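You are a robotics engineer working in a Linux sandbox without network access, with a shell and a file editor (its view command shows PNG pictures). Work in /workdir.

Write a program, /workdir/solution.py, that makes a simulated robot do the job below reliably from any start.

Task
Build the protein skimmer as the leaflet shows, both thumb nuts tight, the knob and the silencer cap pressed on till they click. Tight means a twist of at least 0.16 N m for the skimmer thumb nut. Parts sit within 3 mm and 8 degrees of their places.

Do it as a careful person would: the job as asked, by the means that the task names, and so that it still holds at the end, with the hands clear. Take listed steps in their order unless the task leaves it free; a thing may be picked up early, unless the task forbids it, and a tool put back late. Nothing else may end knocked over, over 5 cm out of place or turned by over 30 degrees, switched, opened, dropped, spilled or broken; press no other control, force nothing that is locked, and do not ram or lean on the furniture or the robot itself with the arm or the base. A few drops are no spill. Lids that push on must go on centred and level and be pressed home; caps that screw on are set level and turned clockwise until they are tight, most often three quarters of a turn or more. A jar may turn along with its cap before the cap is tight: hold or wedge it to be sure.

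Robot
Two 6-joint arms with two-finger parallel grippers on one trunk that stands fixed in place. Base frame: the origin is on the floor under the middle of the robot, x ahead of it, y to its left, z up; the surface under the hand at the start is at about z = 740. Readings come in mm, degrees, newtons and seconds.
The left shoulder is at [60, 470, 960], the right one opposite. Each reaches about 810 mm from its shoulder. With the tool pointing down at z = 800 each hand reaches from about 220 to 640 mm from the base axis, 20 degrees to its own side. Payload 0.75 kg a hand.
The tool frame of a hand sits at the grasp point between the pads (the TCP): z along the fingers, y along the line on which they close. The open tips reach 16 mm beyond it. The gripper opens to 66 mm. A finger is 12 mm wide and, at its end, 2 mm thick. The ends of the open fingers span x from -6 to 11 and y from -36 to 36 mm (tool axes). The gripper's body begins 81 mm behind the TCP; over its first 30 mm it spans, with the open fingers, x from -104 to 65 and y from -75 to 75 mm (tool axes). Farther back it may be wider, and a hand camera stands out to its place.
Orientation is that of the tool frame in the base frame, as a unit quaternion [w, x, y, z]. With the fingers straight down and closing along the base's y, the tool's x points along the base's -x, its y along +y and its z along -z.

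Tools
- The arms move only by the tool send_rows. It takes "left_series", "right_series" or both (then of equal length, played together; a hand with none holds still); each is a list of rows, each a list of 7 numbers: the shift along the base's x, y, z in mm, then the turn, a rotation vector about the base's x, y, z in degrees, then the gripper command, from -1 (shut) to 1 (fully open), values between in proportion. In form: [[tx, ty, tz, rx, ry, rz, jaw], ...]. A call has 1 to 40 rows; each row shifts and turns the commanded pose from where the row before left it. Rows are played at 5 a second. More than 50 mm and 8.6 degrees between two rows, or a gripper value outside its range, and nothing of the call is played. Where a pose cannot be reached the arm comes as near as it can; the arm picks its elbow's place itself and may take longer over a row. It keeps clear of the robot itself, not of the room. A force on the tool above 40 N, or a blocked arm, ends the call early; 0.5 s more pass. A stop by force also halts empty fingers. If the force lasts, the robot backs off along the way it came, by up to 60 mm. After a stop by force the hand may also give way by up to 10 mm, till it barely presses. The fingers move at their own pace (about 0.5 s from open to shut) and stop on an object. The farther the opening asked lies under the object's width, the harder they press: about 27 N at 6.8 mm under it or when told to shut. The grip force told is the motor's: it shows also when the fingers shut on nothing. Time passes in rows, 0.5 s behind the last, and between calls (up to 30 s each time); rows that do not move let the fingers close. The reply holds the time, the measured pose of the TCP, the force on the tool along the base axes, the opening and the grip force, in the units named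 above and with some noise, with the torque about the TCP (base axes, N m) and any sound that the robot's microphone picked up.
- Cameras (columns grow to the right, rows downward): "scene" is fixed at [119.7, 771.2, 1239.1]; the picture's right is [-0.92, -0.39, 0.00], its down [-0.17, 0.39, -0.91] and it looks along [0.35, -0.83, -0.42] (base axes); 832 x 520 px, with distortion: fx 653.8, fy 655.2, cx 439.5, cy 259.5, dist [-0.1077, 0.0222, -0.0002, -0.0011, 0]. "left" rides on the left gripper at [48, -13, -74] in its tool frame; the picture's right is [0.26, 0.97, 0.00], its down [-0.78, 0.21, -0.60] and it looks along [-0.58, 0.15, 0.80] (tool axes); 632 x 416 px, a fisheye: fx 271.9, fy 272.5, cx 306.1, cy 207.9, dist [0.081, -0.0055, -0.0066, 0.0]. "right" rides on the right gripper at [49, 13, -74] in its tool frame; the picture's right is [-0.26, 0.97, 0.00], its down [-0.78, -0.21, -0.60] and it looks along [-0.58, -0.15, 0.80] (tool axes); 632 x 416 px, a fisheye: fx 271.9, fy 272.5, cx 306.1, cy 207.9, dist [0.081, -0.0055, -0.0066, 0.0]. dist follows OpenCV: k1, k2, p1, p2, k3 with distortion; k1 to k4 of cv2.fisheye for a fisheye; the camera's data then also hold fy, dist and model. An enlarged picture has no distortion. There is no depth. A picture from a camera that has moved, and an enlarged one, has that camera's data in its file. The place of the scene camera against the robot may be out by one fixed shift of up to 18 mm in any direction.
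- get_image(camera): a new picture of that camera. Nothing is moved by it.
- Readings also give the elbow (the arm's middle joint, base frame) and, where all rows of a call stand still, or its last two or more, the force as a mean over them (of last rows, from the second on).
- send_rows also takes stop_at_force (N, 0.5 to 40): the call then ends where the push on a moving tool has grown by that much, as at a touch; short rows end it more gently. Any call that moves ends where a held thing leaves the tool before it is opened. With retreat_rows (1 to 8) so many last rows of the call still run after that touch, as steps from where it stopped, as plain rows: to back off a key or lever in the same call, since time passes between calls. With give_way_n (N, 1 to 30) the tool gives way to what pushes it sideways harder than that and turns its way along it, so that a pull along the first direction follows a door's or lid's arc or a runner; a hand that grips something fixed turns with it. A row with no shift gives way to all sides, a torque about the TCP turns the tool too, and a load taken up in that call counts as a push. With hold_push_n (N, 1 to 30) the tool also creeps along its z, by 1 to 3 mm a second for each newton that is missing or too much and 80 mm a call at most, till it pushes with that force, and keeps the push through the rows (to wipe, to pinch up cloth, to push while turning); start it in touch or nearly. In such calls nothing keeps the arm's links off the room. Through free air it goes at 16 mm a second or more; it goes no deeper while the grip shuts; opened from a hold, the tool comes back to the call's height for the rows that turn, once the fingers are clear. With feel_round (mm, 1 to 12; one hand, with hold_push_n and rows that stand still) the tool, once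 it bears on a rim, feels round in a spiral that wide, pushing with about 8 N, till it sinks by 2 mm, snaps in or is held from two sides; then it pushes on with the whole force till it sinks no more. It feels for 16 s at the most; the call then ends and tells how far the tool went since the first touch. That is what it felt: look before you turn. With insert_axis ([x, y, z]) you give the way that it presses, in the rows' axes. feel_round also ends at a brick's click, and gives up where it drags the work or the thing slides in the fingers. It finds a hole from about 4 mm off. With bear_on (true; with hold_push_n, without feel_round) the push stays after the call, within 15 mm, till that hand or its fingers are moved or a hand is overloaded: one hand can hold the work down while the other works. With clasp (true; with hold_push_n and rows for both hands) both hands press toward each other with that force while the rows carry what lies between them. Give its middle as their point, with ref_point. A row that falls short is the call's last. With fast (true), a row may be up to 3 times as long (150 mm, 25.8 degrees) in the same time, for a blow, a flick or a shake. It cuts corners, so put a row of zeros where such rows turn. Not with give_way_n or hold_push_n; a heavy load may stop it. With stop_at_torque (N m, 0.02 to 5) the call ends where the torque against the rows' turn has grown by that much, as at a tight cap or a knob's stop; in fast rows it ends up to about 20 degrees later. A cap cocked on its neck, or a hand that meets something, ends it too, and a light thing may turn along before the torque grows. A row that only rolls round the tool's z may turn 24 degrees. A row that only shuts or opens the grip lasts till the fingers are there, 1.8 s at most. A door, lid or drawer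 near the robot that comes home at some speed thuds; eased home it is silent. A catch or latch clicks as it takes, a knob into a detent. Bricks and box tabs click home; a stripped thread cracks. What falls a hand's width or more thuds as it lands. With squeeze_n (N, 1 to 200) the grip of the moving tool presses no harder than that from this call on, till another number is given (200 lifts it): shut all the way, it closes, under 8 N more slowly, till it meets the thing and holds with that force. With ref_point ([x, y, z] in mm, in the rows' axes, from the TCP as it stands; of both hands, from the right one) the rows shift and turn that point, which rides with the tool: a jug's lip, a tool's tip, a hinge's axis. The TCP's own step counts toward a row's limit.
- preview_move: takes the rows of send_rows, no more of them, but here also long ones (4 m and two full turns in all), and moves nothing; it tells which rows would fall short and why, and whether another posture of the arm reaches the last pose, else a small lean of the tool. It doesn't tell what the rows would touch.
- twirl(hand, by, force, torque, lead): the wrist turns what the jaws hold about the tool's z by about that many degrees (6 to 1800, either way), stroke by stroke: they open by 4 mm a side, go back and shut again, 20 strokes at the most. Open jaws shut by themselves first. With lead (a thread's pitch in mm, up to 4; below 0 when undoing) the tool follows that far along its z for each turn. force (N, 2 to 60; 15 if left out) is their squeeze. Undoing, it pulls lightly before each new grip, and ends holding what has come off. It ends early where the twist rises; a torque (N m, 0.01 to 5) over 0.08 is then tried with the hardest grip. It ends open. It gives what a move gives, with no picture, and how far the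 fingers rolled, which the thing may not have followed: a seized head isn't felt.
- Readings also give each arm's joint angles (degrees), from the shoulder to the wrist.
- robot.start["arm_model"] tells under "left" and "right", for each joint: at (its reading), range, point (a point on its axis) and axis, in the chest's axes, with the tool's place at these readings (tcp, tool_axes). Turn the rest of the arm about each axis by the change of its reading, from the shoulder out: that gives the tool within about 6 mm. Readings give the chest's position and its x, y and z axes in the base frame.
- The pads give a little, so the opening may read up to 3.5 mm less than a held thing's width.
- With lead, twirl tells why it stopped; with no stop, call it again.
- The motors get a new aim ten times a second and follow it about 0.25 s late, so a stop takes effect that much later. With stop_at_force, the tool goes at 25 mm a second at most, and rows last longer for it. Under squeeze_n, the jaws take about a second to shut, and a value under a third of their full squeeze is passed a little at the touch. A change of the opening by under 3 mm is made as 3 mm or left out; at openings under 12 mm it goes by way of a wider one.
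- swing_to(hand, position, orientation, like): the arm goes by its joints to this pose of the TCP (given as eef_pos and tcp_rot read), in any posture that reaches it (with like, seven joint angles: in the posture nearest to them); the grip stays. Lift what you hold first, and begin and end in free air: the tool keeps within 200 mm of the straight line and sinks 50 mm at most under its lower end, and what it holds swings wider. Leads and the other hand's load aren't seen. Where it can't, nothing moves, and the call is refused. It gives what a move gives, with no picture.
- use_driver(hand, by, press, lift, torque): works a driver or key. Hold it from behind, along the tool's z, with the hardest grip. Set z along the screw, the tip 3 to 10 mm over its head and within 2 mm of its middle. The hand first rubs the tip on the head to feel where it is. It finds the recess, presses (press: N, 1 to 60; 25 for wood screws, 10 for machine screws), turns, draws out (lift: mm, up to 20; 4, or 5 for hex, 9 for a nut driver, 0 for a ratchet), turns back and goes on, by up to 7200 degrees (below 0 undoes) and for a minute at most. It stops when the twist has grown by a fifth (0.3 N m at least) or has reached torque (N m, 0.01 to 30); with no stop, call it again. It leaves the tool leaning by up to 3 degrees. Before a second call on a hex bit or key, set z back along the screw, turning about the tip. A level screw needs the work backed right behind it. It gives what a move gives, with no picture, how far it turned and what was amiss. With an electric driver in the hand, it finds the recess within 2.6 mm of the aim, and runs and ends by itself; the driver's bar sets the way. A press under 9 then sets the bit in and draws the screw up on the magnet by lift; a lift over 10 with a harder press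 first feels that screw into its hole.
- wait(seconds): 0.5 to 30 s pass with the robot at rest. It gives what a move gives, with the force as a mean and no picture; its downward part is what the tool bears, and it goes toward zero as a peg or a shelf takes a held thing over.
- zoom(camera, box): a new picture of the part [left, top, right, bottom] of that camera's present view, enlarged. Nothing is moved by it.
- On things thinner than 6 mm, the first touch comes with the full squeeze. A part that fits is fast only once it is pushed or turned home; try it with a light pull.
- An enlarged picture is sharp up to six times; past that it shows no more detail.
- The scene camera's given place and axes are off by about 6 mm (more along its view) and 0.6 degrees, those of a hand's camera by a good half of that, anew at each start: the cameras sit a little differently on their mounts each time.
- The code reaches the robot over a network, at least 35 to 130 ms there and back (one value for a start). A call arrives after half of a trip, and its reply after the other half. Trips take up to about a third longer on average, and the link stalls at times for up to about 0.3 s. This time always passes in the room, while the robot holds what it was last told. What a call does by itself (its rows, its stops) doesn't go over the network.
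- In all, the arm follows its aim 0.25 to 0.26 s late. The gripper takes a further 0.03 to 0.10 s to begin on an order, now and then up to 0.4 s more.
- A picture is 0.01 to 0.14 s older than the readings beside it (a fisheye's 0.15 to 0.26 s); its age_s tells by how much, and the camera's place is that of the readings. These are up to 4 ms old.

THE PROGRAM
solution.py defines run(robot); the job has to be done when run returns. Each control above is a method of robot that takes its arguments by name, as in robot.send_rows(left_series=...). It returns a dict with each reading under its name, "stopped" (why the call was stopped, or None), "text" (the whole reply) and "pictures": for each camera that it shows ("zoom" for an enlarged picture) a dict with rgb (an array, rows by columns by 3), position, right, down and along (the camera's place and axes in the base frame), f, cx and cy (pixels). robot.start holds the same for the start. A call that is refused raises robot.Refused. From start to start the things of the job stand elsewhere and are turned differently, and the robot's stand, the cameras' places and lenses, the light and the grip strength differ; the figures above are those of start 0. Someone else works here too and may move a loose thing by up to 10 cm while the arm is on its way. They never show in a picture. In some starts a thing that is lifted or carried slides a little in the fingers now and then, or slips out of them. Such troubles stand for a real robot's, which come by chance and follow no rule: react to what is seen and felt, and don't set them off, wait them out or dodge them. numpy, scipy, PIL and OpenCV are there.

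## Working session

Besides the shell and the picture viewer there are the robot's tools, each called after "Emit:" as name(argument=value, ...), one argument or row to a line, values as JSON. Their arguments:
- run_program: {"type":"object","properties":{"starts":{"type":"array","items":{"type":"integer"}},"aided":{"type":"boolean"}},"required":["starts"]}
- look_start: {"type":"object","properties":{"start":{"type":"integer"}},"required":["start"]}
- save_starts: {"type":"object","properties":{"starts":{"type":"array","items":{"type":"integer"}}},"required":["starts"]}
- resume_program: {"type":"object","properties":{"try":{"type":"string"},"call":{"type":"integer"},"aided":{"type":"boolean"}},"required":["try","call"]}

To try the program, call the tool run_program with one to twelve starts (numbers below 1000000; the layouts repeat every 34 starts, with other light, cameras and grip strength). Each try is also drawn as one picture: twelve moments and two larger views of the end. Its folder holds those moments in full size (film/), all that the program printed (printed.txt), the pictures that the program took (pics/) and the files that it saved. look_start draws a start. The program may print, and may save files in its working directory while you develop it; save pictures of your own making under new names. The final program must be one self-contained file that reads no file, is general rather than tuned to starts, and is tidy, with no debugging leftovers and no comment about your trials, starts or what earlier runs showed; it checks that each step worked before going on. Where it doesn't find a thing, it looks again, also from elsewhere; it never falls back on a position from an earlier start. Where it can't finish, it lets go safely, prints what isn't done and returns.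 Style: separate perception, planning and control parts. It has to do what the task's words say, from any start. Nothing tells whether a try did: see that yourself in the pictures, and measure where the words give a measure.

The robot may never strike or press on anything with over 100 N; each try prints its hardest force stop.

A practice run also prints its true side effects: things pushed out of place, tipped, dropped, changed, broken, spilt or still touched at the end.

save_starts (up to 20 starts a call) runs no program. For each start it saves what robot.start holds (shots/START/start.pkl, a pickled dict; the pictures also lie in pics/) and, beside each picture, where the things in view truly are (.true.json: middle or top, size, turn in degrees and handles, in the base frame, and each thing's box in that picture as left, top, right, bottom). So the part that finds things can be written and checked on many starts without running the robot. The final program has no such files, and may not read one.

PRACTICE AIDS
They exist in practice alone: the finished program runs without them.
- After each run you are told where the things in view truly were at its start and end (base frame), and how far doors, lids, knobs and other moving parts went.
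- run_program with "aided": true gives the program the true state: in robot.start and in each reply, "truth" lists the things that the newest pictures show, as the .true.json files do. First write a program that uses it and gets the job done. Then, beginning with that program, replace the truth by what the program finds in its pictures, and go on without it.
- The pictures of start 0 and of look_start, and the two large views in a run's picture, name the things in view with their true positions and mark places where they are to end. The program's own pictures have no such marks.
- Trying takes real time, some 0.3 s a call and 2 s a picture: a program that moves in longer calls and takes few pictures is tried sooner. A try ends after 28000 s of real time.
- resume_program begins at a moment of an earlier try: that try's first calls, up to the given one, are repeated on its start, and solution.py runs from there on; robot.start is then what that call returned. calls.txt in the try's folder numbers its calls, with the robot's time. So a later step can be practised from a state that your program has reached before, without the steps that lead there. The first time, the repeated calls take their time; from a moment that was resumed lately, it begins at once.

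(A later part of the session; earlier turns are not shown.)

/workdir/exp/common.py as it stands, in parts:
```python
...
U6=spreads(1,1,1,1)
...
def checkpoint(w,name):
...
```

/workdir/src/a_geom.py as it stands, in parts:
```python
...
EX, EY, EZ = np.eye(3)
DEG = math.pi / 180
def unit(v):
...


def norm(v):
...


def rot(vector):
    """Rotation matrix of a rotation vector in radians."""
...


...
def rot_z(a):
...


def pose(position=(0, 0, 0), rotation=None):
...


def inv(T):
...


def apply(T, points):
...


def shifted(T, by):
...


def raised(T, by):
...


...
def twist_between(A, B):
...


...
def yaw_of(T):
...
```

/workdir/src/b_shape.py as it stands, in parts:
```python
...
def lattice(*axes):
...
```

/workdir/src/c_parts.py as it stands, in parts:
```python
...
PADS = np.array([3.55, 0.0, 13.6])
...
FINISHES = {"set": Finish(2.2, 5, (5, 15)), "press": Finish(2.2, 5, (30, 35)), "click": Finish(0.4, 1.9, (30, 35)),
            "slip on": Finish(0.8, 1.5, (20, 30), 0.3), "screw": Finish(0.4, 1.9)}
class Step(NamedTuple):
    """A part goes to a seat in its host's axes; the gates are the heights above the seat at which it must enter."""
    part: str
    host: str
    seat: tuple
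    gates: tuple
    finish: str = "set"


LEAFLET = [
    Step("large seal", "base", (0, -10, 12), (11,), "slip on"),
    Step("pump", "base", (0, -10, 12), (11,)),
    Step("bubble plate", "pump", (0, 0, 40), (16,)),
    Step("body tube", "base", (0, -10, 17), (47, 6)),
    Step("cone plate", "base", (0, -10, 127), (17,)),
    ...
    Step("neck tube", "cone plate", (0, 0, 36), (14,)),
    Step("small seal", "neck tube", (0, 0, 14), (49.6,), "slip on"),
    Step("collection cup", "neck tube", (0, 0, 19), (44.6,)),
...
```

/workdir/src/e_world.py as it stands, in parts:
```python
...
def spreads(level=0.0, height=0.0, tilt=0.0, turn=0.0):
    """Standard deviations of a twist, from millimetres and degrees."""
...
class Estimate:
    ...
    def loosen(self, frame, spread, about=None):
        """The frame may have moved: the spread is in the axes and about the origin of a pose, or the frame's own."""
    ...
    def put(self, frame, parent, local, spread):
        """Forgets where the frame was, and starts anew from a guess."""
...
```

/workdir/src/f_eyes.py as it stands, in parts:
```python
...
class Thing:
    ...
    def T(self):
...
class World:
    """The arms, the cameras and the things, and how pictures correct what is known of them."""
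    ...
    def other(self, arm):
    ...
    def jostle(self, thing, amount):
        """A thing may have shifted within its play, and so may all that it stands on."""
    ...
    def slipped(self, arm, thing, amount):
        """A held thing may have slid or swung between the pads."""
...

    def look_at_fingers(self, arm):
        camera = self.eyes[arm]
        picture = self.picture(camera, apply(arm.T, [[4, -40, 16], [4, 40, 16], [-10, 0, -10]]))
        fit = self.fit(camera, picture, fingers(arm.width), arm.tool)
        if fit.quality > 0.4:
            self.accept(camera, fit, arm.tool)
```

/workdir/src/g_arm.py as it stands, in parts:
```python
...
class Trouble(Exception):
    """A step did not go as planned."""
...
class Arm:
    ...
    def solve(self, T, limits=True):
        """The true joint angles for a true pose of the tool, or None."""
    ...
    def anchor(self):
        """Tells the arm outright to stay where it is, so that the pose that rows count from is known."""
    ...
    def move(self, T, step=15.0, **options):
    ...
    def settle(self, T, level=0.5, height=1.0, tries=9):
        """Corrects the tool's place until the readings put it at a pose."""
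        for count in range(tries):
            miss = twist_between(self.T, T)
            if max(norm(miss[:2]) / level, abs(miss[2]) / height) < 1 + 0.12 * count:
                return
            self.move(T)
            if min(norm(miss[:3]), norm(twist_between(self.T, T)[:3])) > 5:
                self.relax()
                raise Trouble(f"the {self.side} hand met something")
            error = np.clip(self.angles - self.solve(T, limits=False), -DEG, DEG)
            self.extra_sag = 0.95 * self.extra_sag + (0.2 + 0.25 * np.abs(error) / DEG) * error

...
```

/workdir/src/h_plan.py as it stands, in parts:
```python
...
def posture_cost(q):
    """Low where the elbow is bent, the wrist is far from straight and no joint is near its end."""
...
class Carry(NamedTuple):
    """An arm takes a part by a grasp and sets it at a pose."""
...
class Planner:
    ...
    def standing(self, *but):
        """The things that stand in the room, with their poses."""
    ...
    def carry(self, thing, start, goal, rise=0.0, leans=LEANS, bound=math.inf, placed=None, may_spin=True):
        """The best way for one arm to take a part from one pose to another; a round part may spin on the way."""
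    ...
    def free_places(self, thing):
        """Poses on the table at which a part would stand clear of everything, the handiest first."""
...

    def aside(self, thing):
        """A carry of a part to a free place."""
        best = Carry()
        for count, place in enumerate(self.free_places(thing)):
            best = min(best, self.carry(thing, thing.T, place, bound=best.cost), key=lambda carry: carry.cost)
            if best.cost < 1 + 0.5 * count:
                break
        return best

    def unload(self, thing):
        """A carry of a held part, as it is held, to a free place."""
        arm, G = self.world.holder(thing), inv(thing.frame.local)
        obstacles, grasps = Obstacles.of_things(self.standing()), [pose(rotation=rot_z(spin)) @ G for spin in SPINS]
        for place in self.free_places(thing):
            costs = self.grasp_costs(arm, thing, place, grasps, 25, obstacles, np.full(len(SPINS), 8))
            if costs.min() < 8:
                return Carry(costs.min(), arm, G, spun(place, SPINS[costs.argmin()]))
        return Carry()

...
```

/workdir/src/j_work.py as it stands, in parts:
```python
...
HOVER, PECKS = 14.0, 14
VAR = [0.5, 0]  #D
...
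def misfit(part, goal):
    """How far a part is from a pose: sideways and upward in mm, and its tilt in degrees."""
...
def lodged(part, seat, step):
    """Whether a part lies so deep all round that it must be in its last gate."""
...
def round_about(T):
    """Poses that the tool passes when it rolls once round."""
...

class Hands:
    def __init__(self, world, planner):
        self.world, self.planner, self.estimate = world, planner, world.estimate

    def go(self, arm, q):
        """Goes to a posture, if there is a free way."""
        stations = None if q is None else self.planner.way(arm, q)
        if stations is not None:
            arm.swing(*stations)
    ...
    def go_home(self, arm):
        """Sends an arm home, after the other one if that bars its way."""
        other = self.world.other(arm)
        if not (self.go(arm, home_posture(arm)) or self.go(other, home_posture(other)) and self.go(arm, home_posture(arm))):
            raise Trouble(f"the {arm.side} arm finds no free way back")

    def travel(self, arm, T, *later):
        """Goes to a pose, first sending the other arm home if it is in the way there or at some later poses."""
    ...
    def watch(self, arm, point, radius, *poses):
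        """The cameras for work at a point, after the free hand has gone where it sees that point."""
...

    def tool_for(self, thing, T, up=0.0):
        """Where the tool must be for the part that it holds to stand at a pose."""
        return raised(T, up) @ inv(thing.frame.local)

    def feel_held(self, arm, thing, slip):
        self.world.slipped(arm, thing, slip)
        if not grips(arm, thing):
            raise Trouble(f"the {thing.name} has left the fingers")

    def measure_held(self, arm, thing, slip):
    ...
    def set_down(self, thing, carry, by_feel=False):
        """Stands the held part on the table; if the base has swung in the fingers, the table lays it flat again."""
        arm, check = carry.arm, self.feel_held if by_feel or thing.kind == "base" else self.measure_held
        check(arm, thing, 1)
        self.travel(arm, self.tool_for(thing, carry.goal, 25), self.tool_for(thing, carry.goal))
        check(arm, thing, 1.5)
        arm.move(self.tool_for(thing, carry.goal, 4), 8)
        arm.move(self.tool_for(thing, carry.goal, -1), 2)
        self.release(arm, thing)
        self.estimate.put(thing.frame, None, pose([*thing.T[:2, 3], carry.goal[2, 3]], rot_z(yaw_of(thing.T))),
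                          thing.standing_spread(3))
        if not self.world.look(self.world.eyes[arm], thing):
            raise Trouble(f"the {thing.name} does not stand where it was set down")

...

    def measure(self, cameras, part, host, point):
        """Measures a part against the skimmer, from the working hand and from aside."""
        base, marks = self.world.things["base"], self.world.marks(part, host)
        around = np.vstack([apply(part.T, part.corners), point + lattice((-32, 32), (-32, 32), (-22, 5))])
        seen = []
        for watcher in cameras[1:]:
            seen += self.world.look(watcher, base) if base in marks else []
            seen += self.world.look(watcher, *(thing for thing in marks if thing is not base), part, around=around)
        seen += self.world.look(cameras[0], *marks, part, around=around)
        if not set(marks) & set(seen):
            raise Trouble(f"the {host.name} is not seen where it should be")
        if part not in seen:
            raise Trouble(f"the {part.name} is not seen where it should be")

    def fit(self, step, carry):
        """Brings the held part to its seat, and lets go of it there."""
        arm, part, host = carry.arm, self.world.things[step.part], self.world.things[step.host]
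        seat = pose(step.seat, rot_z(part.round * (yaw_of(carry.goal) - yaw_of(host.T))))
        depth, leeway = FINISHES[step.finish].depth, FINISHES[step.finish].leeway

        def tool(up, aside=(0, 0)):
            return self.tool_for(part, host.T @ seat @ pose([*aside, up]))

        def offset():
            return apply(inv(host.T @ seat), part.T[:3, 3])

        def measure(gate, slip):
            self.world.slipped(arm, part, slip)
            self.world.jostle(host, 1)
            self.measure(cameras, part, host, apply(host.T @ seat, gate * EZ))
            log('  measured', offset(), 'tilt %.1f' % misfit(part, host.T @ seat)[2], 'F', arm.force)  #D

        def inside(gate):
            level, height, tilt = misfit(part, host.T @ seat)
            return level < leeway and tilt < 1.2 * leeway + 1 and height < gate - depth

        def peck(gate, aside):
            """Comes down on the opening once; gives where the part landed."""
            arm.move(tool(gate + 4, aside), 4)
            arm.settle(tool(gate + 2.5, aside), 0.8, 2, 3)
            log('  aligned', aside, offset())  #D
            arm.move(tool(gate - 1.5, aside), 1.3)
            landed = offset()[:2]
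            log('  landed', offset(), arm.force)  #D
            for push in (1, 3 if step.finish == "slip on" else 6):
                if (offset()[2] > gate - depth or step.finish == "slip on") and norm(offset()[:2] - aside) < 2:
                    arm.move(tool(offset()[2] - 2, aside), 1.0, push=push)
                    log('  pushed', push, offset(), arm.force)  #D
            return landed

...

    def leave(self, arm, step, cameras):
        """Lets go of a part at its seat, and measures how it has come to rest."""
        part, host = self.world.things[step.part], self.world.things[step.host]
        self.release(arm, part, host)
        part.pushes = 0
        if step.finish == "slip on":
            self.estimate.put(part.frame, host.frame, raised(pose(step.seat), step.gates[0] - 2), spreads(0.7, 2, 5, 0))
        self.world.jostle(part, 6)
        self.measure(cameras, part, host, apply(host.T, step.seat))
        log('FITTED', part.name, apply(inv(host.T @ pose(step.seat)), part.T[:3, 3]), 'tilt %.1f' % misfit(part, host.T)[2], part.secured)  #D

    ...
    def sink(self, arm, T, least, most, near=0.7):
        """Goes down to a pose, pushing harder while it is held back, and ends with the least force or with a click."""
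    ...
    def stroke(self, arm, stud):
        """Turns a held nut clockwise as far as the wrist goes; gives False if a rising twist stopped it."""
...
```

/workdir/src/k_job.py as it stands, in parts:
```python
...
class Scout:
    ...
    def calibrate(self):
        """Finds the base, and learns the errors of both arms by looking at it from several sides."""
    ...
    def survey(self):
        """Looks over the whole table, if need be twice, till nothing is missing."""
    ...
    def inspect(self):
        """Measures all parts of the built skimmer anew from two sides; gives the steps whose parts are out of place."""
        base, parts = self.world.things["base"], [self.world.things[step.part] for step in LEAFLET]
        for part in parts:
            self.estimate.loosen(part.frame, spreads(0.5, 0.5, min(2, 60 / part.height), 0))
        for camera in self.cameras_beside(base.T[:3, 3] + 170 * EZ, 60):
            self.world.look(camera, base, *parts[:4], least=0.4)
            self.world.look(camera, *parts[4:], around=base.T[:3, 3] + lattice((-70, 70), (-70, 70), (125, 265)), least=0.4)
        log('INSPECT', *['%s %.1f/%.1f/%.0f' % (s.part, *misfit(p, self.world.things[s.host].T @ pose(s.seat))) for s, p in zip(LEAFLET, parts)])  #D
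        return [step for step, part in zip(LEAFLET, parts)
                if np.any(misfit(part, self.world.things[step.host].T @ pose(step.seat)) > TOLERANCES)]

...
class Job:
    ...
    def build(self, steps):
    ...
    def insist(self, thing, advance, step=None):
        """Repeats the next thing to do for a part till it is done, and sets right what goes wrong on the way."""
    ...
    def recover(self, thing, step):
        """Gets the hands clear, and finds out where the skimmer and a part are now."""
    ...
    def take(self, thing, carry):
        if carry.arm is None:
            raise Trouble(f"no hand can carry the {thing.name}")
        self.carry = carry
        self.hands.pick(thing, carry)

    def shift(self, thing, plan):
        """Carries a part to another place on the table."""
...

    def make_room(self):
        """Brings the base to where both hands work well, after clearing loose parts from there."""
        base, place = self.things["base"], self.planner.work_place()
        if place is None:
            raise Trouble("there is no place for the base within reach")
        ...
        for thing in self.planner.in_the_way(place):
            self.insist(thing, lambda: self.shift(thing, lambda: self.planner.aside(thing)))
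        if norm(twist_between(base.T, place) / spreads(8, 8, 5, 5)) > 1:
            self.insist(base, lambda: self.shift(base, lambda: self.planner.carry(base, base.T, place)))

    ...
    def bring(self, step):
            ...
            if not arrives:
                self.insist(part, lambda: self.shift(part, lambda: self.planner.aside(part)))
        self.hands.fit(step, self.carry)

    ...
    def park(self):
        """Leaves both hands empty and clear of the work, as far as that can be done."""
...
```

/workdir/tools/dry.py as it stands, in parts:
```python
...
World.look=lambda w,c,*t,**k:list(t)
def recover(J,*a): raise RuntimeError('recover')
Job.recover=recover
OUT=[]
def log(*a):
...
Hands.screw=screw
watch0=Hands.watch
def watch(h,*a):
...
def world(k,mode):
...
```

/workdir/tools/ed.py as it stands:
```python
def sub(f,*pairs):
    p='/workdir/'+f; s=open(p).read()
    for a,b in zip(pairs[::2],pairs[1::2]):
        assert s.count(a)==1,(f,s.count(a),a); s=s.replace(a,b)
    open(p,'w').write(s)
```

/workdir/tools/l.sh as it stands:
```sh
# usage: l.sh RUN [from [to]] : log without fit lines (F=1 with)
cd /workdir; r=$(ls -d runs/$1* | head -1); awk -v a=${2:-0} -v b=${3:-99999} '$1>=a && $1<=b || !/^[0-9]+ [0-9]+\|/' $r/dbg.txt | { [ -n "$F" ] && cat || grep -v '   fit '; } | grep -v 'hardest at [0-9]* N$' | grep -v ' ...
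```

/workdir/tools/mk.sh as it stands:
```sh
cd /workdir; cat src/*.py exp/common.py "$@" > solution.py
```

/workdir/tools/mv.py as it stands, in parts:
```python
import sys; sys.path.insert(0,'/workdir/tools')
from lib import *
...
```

```bash
cd /workdir && cp -r src /tmp/src_035 && python3 - <<'E'
import sys,re; sys.path.insert(0,'/workdir/tools')
from ed import sub
s=open('src/j_work.py').read()
a=s.index('    def measure(self, cameras, part, host, point):'); b=s.index('    def fit(self, step, carry):'); c=s.index('    def leave(self, arm, step, cameras):')
measure=s[a:b].replace('self.world.','self.')
fit='''    def fit(self, step, carry):
        """Brings the held part to its seat, and lets go of it there."""
        way_in = Insertion(self.world, step, carry)
        arm, part, host, tool, first = way_in.arm, way_in.part, way_in.host, way_in.tool, step.gates[0]
        self.measure_held(arm, part, 1)
        self.travel(arm, tool(first + HOVER))
        way_in.cameras = self.watch(arm, apply(way_in.seat, first * EZ), part.radius, *way_in.poses())
        self.world.jostle(host, 3)
        clicks = self.world.clicks()
        try:
            for gate in step.gates:
                self.sink(arm, tool(gate + HOVER), 0, 10, near=5)
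                way_in.measure(gate, 1.5 if gate == first else 0.5)
                if VAR[1]: break  #D
                (way_in.hook_on if step.hooked else way_in.enter)(gate)
            if step.finish == "screw":
                self.stroke(arm, part.T[:3, 3])
            elif step.finish != "slip on":
                self.sink(arm, tool(0), 0 if part.kind == "foam" else 5, 15)
        except Trouble as trouble:
            log('  in fit:', trouble)  #D
            if not lodged(part, way_in.seat, step):
                raise
        part.secured = step.finish == "set" or (step.finish == "click" and self.world.clicks() > clicks)
        if VAR[1]: arm.move(tool(step.gates[0] + 2), 2); arm.settle(tool(step.gates[0] + 1, VAR[1]), 0.5, 1); VAR[1] = 0  #D
        self.leave(arm, step, way_in.cameras)

'''
s=s[:a]+fit+s[c:]
s=s.replace('self.measure(cameras','self.world.measure(cameras')
a=s.index('    def tool_for('); b=s.index('    def feel_held(')
s=s[:a]+s[b:]
s=s.replace('self.tool_for(','tool_for(')
ins='''def tool_for(thing, T, up=0.0):
    """Where the tool must be for the part that it holds to stand at a pose."""
    return raised(T, up) @ inv(thing.frame.local)


class Insertion:
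    """A held part finds its way through the gates of its seat."""

    DIP, DRAW = 16, 2.0

    def __init__(self, world, step, carry):
        self.world, self.step, self.arm, self.finish = world, step, carry.arm, FINISHES[step.finish]
        self.part, self.host = world.things[step.part], world.things[step.host]
        self.spin = self.part.round * (yaw_of(carry.goal) - yaw_of(self.host.T))
        self.cameras = [world.eyes[self.arm]]
        self.draw = self.way_to_draw() if step.hooked else None

    @property
    def seat(self):
        return self.host.T @ pose(self.step.seat, rot_z(self.spin))

    def tool(self, up, aside=(0, 0)):
        return tool_for(self.part, self.seat @ pose([*aside, up]))

    def dipped(self, draw, drawn, up, tilt):
        """The tool's pose with a seal at the rim, drawn along a direction and with its trailing side low."""
        at_rim = pose(drawn * draw + (self.step.gates[0] + up) * EZ, rot(np.cross(draw, EZ) * tilt * DEG))
        return tool_for(self.part, self.seat @ at_rim)

    def way_to_draw(self):
        """A direction, roughly toward the fingers, for which the arm can well dip a seal."""
        to_fingers = unit(apply(inv(self.part.frame.local), PADS) * [1, 1, 0])
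        ways = [rot_z(turn) @ to_fingers for turn in np.radians([0, 35, -35, 70, -70, 100, -100])]
        return min(ways, key=lambda way: posture_cost(self.arm.solve(self.dipped(way, 0, 8, self.DIP))) - way @ to_fingers)

    def poses(self):
        """Poses of the tool for which the other arm must leave room."""
        if self.step.finish == "screw":
            return round_about(self.tool(0))
        last = self.tool(self.step.gates[0] - 3 if self.step.finish == "slip on" else 0)
        return [last, self.dipped(self.draw, 0, 0, self.DIP)] if self.step.hooked else [last]

    def offset(self):
        return apply(inv(self.seat), self.part.T[:3, 3])

    def measure(self, gate, slip):
        self.world.slipped(self.arm, self.part, slip)
        self.world.jostle(self.host, 1)
        self.world.measure(self.cameras, self.part, self.host, apply(self.seat, gate * EZ))
        log('  measured', self.offset(), 'tilt %.1f' % misfit(self.part, self.seat)[2], 'F', self.arm.force)  #D

    def inside(self, gate):
        level, height, tilt = misfit(self.part, self.seat)
        return level < self.finish.leeway and tilt < 1.2 * self.finish.leeway + 1 and height < gate - self.finish.depth

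    def peck(self, gate, aside):
        """Comes down on the opening once; gives where the part landed."""
        arm, seal = self.arm, self.step.finish == "slip on"
        arm.move(self.tool(gate + 4, aside), 4)
        arm.settle(self.tool(gate + 2.5, aside), 0.8, 2, 3)
        log('  aligned', aside, self.offset())  #D
        arm.move(self.tool(gate - 1.5, aside), 1.3)
        landed = self.offset()[:2]
        log('  landed', self.offset(), arm.force)  #D
        for push in (1, 3 if seal else 6):
            if (seal or self.offset()[2] > gate - self.finish.depth) and norm(self.offset()[:2] - aside) < 2:
                arm.move(self.tool(self.offset()[2] - 2, aside), 1.0, push=push)
                log('  pushed', push, self.offset(), arm.force)  #D
        return landed

    def enter(self, gate):
        """Pecks where the opening most likely is, till the part is in it."""
        places = lattice(*[np.arange(-3, 3.1, 0.25)] * 2)
        places = places[np.linalg.norm(places, axis=1) < self.finish.leeway - 0.3]
        belief, drift = np.exp(-(places ** 2).sum(1) / 1.3), np.zeros(2)
        for count in range(PECKS):
            aside = places[belief.argmax()] - drift
            landed = self.peck(gate, aside)
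            if self.offset()[2] < gate - self.finish.depth or count % 2:
                self.measure(gate, 0.8)
            if self.inside(gate):
                return
            if self.offset()[2] > gate - self.finish.depth:
                belief *= 1 - 0.8 * np.exp(-((places - landed) ** 2).sum(1) / 1.3)
            drift += (np.clip(landed - aside, -2, 2) - drift) / min(count + 2, 4)
        raise Trouble(f"the {self.part.name} does not go in")

    def hook(self, up):
        """Dips one side of a seal behind the rim, draws it against the rim, which centres it, and lays it level."""
        arm, at = self.arm, functools.partial(self.dipped, self.draw)
        arm.move(at(-3.5, up + 6, self.DIP), 4)
        arm.settle(at(-3.5, up + 5, self.DIP), 0.8, 1.5, 4)
        arm.move(at(-3.5, up, self.DIP), 1.5)
        arm.settle(at(-3.5, up, self.DIP), 1.1, 0.5, 5)
        log('  dipped', self.offset(), 'way', self.draw)  #D
        arm.move(at(self.DRAW, up - 0.2, self.DIP), 1.3)
        log('  drawn', self.offset())  #D
        arm.move(at(self.DRAW, -1.2, 2), 0.8)
        log('  laid', self.offset())  #D
        arm.move(at(self.DRAW, -2.5, 2), 0.8, push=2.5)
        log('  pushed', self.offset(), arm.force)  #D

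    def hook_on(self, gate):
        """Hooks a seal on a loose tube, till the tube comes along with a light pull."""
        arm, tube, estimate = self.arm, self.host.frame, self.world.estimate
        for up in (1.2, 0.6, 1.8) * 2:
            upright, draw = tube.local, self.DRAW * self.seat[:3, :3] @ self.draw
            self.hook(up)
            laid = arm.T
            arm.move(raised(laid, 2.5), 1.3)
            arm.settle(shifted(laid, draw + 3 * EZ), 1.2, 1, 3)
            astray = norm(self.offset()[:2])
            estimate.loosen(tube, spreads(0.2, 1.3, 1.8, 0))
            self.measure(gate, 0.8)
            caught = norm(self.offset()[:2]) < astray / 2
            log('  CAUGHT', caught, '%.1f' % astray, twist_between(upright, tube.local) / U6)  #D
            estimate.put(tube, tube.parent, upright, spreads(0.4, 0.2, 0.3, 0))
            if caught:
                return arm.move(shifted(laid, 0.7 * EZ - draw), 1.3)
            arm.move(self.tool(gate + 8), 3)
            self.measure(gate, 0.5)
        raise Trouble(f"the {self.part.name} does not catch on the {self.host.name}")


class Hands:'''
s=s.replace('class Hands:',ins)
open('src/j_work.py','w').write(s)
sub('src/f_eyes.py','    def look_at_fingers(self, arm):',measure+'    def look_at_fingers(self, arm):')
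sub('src/c_parts.py','''    finish: str = "set"
''','''    finish: str = "set"
    hooked: bool = False
''','(49.6,), "slip on")','(49.6,), "slip on", hooked=True)')
sub('src/g_arm.py','''            self.move(T)
            if min(norm(miss[:3]), norm(twist_between(self.T, T)[:3])) > 5:''','''            if count == 1 and norm(miss[:3]) > 2.5:
                self.anchor()
                log('  anchored', miss / U6)  #D
            self.move(T)
            if count > 1 and min(norm(miss[:3]), norm(twist_between(self.T, T)[:3])) > 5:''')
E
grep -n 'local *=\|local\[' src/e_world.py; cat /tmp/d1.txt /tmp/d2.txt | grep -c ' ok ';  cat /tmp/d1.txt /tmp/d2.txt | grep -v ' ok ' | cut -c1-250; grep -h '!' /tmp/d?.txt | cut -c1-200; pgrep -f dry.py
```

```text
21:        self.parent, self.local = parent, local
36:        self.local = nudged(self.local, change)
59:        self.local = forward(self.angles)
126:        frame.local = nudged(np.eye(4), kept * twist_between(np.eye(4), frame.local))
134:        frame.parent, frame.local = parent, local
48
7 s2 FAIL recover 26s place [335.   0.] -90 TROUBLE no hand can carry the pump
    bubb:R0/0.0 base:R28/1.7 | larg:L0/1.9 pump:L10/1.1 !WV bubb:R0/0.1 !WV body:L10/0.1 cone:L10/0.2 firs:L10/0.1 > firs:L0/0.0 seco:R0/0.1 air :R20/0.7 outl:R20/0.8 sile:R0/0.0 knob:R0/0.1 foam:R0/0
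    foam:R0/0.1 seco:R0/0.0 base:L-28/2.7 | larg:L0/2.0 pump:L0/0.7 bubb:L0/0.1 body:L0/0.0 cone:L20/0.6 firs:L20/0.9 > firs:R0/0.1 seco:R-28/2.0 > seco:L0/0.0 air :R0/0.0 outl:R20/0.5 !WV sile:R10/0.
    base:L28/1.7 | !WV larg:L0/1.9 pump:L41/3.1 bubb:L0/0.1 body:L10/0.1 cone:L10/0.1 firs:L35/2.1 > firs:L0/0.0 !WV seco:R0/0.0 air :R28/1.3 outl:R28/1.0!W1 sile:R20/0.5 knob:R0/0.1 foam:R20/1.9 cap:
    bubb:L0/0.0 firs:R0/0.0 base:L28/1.5 | !WV larg:L0/1.9 pump:L0/0.4 bubb:L0/0.1 body:L0/0.0 cone:L0/0.1 firs:R35/3.3 > firs:L0/0.0 seco:R0/0.0 air :R20/1.1 outl:R20/0.5 sile:R35/1.6 knob:R0/0.1 foa
    seco:R0/0.0 base:L28/1.7 | larg:L0/2.1 pump:L0/0.4 bubb:L0/0.3 body:L10/0.1 cone:L10/0.2 first nut FAIL seco:R0/0.0 !WV air :R10/0.2 outl:R20/0.5 sile:R0/0.0 knob:R0/0.1 foam:R0/0.3 cap:L20/1.6 ne
    pump:R0/0.0 base:R28/1.6 | larg:L0/1.9 pump:R0/0.4!W1 !WV bubb:L0/0.1 body:L0/0.0 cone:L10/0.1 firs:R46/4.0 > firs:R0/0.3 !WV seco:R0/0.0 air :R20/0.7 outl:R10/0.1 sile:R10/0.1 !WV knob:R0/0.1 foa
    smal:L0/1.2 base:R28/1.7 | larg:L0/1.9 pump:L0/0.4 bubb:L-35/3.3!W1 body:L10/0.1 cone:L10/0.1 firs:L0/0.0 second nut FAIL air :R10/0.4 outl:R10/0.1 sile:R10/0.2 knob:R0/0.1 foam:R20/1.9 cap:L0/0.2
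    foam:R0/0.0 seco:L0/0.0 base:R35/2.4 | larg:L0/2.0 pump:L0/0.4 bubb:L0/0.1 body:L0/0.0 cone:L0/0.0 firs:R-20/1.8 > firs:L0/0.0 seco:L41/3.2 > seco:R0/0.0 air :R28/1.3 outl:R35/1.9!W1 sile:R10/0.3 
1 s2 ok 38s place [320.   0.] 90 foam:L0/0.0 neck:L7/0.1 firs:L44/5.9 firs:R0/0.8 seco:L21/0.6 seco:L0/0.1 !V foam:L7/1.1 neck:L7/0.1 (7)
15851
```

```bash
cd /workdir && rm -f /tmp/d[03-9].txt; python3 - <<'E'
import sys; sys.path.insert(0,'/workdir/tools')
from ed import sub
sub('tools/dry.py',"watch0=Hands.watch","""measure0=Insertion.measure
def measure(i,gate,slip):
    measure0(i,gate,slip)
    if i.step.hooked and i.offset()[2]<gate+3: i.host.frame.local=inv(i.host.frame.parent.T)@shifted(i.host.T,(i.part.T-i.host.T)[:3,3]*[1,1,0]); OUT.append('hook%.1f'%posture_cost(i.arm.solve(i.dipped(i.draw,0,8,16))))
Insertion.measure=measure
watch0=Hands.watch""")
E
V=1 python3 tools/dry.py 0 19 | cut -c1-500
cat > /tmp/t.py <<'E'
import sys; sys.path.insert(0,'/workdir/tools')
from dry import *
w=world(7,'s2'); J=Job(w); P=J.planner; t=w.things['pump']; print(t.T[:3,3])
for o,T in P.standing(t):
    if norm((T-t.T)[:2,3])<260: print(o.name,T[:3,3].round(),round(yaw_of(T)/DEG))
E
python3 /tmp/t.py
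```

```text
0 p ok 28s place [320. -60.] -90 bubb:R0/0.0 base:R0/0.2 larg:L0/2.0 pump:L7/0.7 bubb:R0/0.1 body:L14/0.3 cone:L14/0.3 firs:L14/0.5 firs:L0/0.1 seco:R0/0.1 air :R21/0.7 outl:R21/0.7 sile:R7/0.1 knob:R21/1.1 foam:R7/0.9 cap:L34/2.0 neck:R0/0.0 smal:L14/5.0 hook0.1 coll:R0/0.0 cup :R0/0.0
19 p ok 29s place [335.   0.] -90 cup :R0/0.0 seco:L0/0.0 base:L28/1.5 larg:L0/2.0 pump:L7/0.3 bubb:L0/0.1 body:L0/0.0 cone:L14/1.3 firs:L0/0.1 seco:R0/0.1 air :R28/1.3 outl:R28/1.0 sile:R14/0.9 knob:L21/0.7 foam:L39/4.0 cap:R21/1.4 neck:R7/0.1 smal:L0/3.3 hook0.5 coll:R21/0.9 cup :R14/0.4 (7)
[654.85 125.19 740.  ]
base [450.  -8. 740.] -83
pipe stand [589. 198. 740.] 98
body tube [584. -42. 740.] 0
air pipe [586. 223. 748.] 98
outlet pipe [592. 173. 748.] 98
knob [452. 286. 740.] 0
foam [572.  54. 740.] 0
first nut [485. 219. 740.] 0
```

```bash
cd /workdir && python3 - <<'E'
import sys; sys.path.insert(0,'/workdir/tools')
from ed import sub
sub('src/h_plan.py','''    def aside(self, thing):
        """A carry of a part to a free place."""
        best = Carry()
        for count, place in enumerate(self.free_places(thing)):
''','''    def aside(self, thing, away_from=None):
        """A carry of a part to a free place."""
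        best = Carry()
        places = (T for T in self.free_places(thing) if not away_from or norm((T - away_from.T)[:2, 3]) > 260)
        for count, place in enumerate(places):
''','''    def unload(self, thing):''','''    def hindrance(self, thing):
        """A loose part that keeps the hands from a part and can itself be taken, or None."""
        def taking(part, *without):
            return self.carry(part, part.T, part.T, placed=self.standing(part, *without)).cost

        if taking(thing) < math.inf:
            return None
        apart = {other: norm((T - thing.T)[:2, 3]) for other, T in self.standing(thing) if other.round and not other.frame.parent}
        near = [other for other in apart if apart[other] < 250 and taking(other) < math.inf]
        return min(near, key=lambda other: (taking(thing, other), apart[other]), default=None)

    def unload(self, thing):''')
sub('src/k_job.py','''        if carry.arm is None:
            raise Trouble(f"no hand can carry the {thing.name}")
''','''        if carry.arm is None:
            hindrance = self.planner.hindrance(thing)
            if hindrance:
                self.set_aside(hindrance, away_from=thing)
            raise Trouble(f"no hand could get at the {thing.name}")
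''','''    def make_room(self):''','''    def set_aside(self, thing, away_from=None):
        self.insist(thing, lambda: self.shift(thing, lambda: self.planner.aside(thing, away_from)))

    def make_room(self):''','''            self.insist(thing, lambda: self.shift(thing, lambda: self.planner.aside(thing)))
        if norm''','''            self.set_aside(thing)
        if norm''','''                self.insist(part, lambda: self.shift(part, lambda: self.planner.aside(part)))
''','''                self.set_aside(part)
''')
sub('tools/dry.py',"def recover(J,*a): raise RuntimeError('recover')","def recover(J,*a):\n    if sum(o.startswith('TROUBLE') for o in OUT)>2: raise RuntimeError('recover')")
E
V=1 python3 tools/dry.py s2 7 | cut -c1-400
a=$(grep -m1 'CHECKPOINT end' runs/035_start48/dbg.txt | cut -d' ' -f1); F=1 sh tools/l.sh 035_start48 $a | grep 'small seal\|neck\|cup'
```

```text
7 s2 FAIL recover 57s place [335.   0.] -90 neck:R7/0.1 cup :R0/0.0 base:R28/1.5 larg:R0/2.0 foam:L21/1.1 TROUBLE no hand could get at the pump body:R28/1.5 TROUBLE no hand could get at the pump firs:L0/0.0 TROUBLE no hand could get at the pump
1273 1772| fit right collection cup q0.64 n257 [-0.1 -0.1 0.1 0.1 -0.1 -0.1]
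1273 1772| fit right cup lid q0.79 n450 [ 0. -0.2 0. -0.1 0.1 -0. ]
1273 1772| PUSHED cup lid [-0.18 -0.12 -0.48] tilt 0.1 True to -0.2
1278 1781| fit right neck tube q0.39 n179 [-0.7 1. -0.5 1.7 -1.1 -0. ]
1278 1781| fit right small seal q0.38 n54 [-2.2 1.4 -1.9 -2.6 6.2 -0.5]
1278 1781| fit right collection cup q0.43 n450 [ 0.5 0.4 -0.6 0.2 -0.2 -0. ]
1278 1781| fit right cup lid q0.57 n391 [ 0.1 -0. 0.3 -0.1 0.1 0. ]
1283 1790| fit left neck tube q0.27 n176 [ 0.3 0.3 -0.3 -0.6 1.6 0.1]
1283 1790| fit left small seal q0.49 n49 [ 0. 0.8 -2.9 10.5 5.2 0.1]
1283 1790| fit left collection cup q0.41 n450 [-0.2 -0.6 0.2 -0. 0.1 -0.2]
1283 1790| fit left cup lid q0.63 n350 [ 0.1 0.1 0.1 -0. -0. -0.1]
1289 1800| GAVE UP Not done: small seal
```

```bash
cd /workdir && python3 - <<'E'
import sys; sys.path.insert(0,'/workdir/tools')
from ed import sub
sub('src/k_job.py','''        """Measures all parts of the built skimmer anew from two sides; gives the steps whose parts are out of place."""
        base, parts = self.world.things["base"], [self.world.things[step.part] for step in LEAFLET]
        for part in parts:
''','''        """Measures what shows of the built skimmer anew from two sides; gives the steps whose parts are out of place."""
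        base, parts = self.world.things["base"], [self.world.things[step.part] for step in LEAFLET]
        shown = [part for step, part in zip(LEAFLET, parts) if step.finish != "slip on"]
        for part in shown:
''','base, *parts[:4], least','base, *shown[:3], least','*parts[4:], around','*shown[3:], around')
E
cat > exp/e14.py <<'E'
def main(r):
    w=World(r); J=Job(w)
    try:
        J.scout.calibrate(); J.scout.survey(); checkpoint(w,'surveyed'); J.make_room()
        J.ATTEMPTS=6
        J.build([LEAFLET[k] for k in (0,3,4,13,14)])
        log('ALL DONE')
    except Trouble as t: log('GAVE UP',t)
    J.park()
E
sh tools/mk.sh exp/e14.py; grep -h 'pick small seal' runs/03[15]_*/dbg.txt runs/028*/dbg.txt -H | grep -v 'lean 0' | cut -d/ -f2 | tr '\n' ' '; pkill -f dry.py
```

```text
031_start11 031_start14 031_start15 031_start9 035_start34 035_start48 035_start48 035_start51 028_start10 
```

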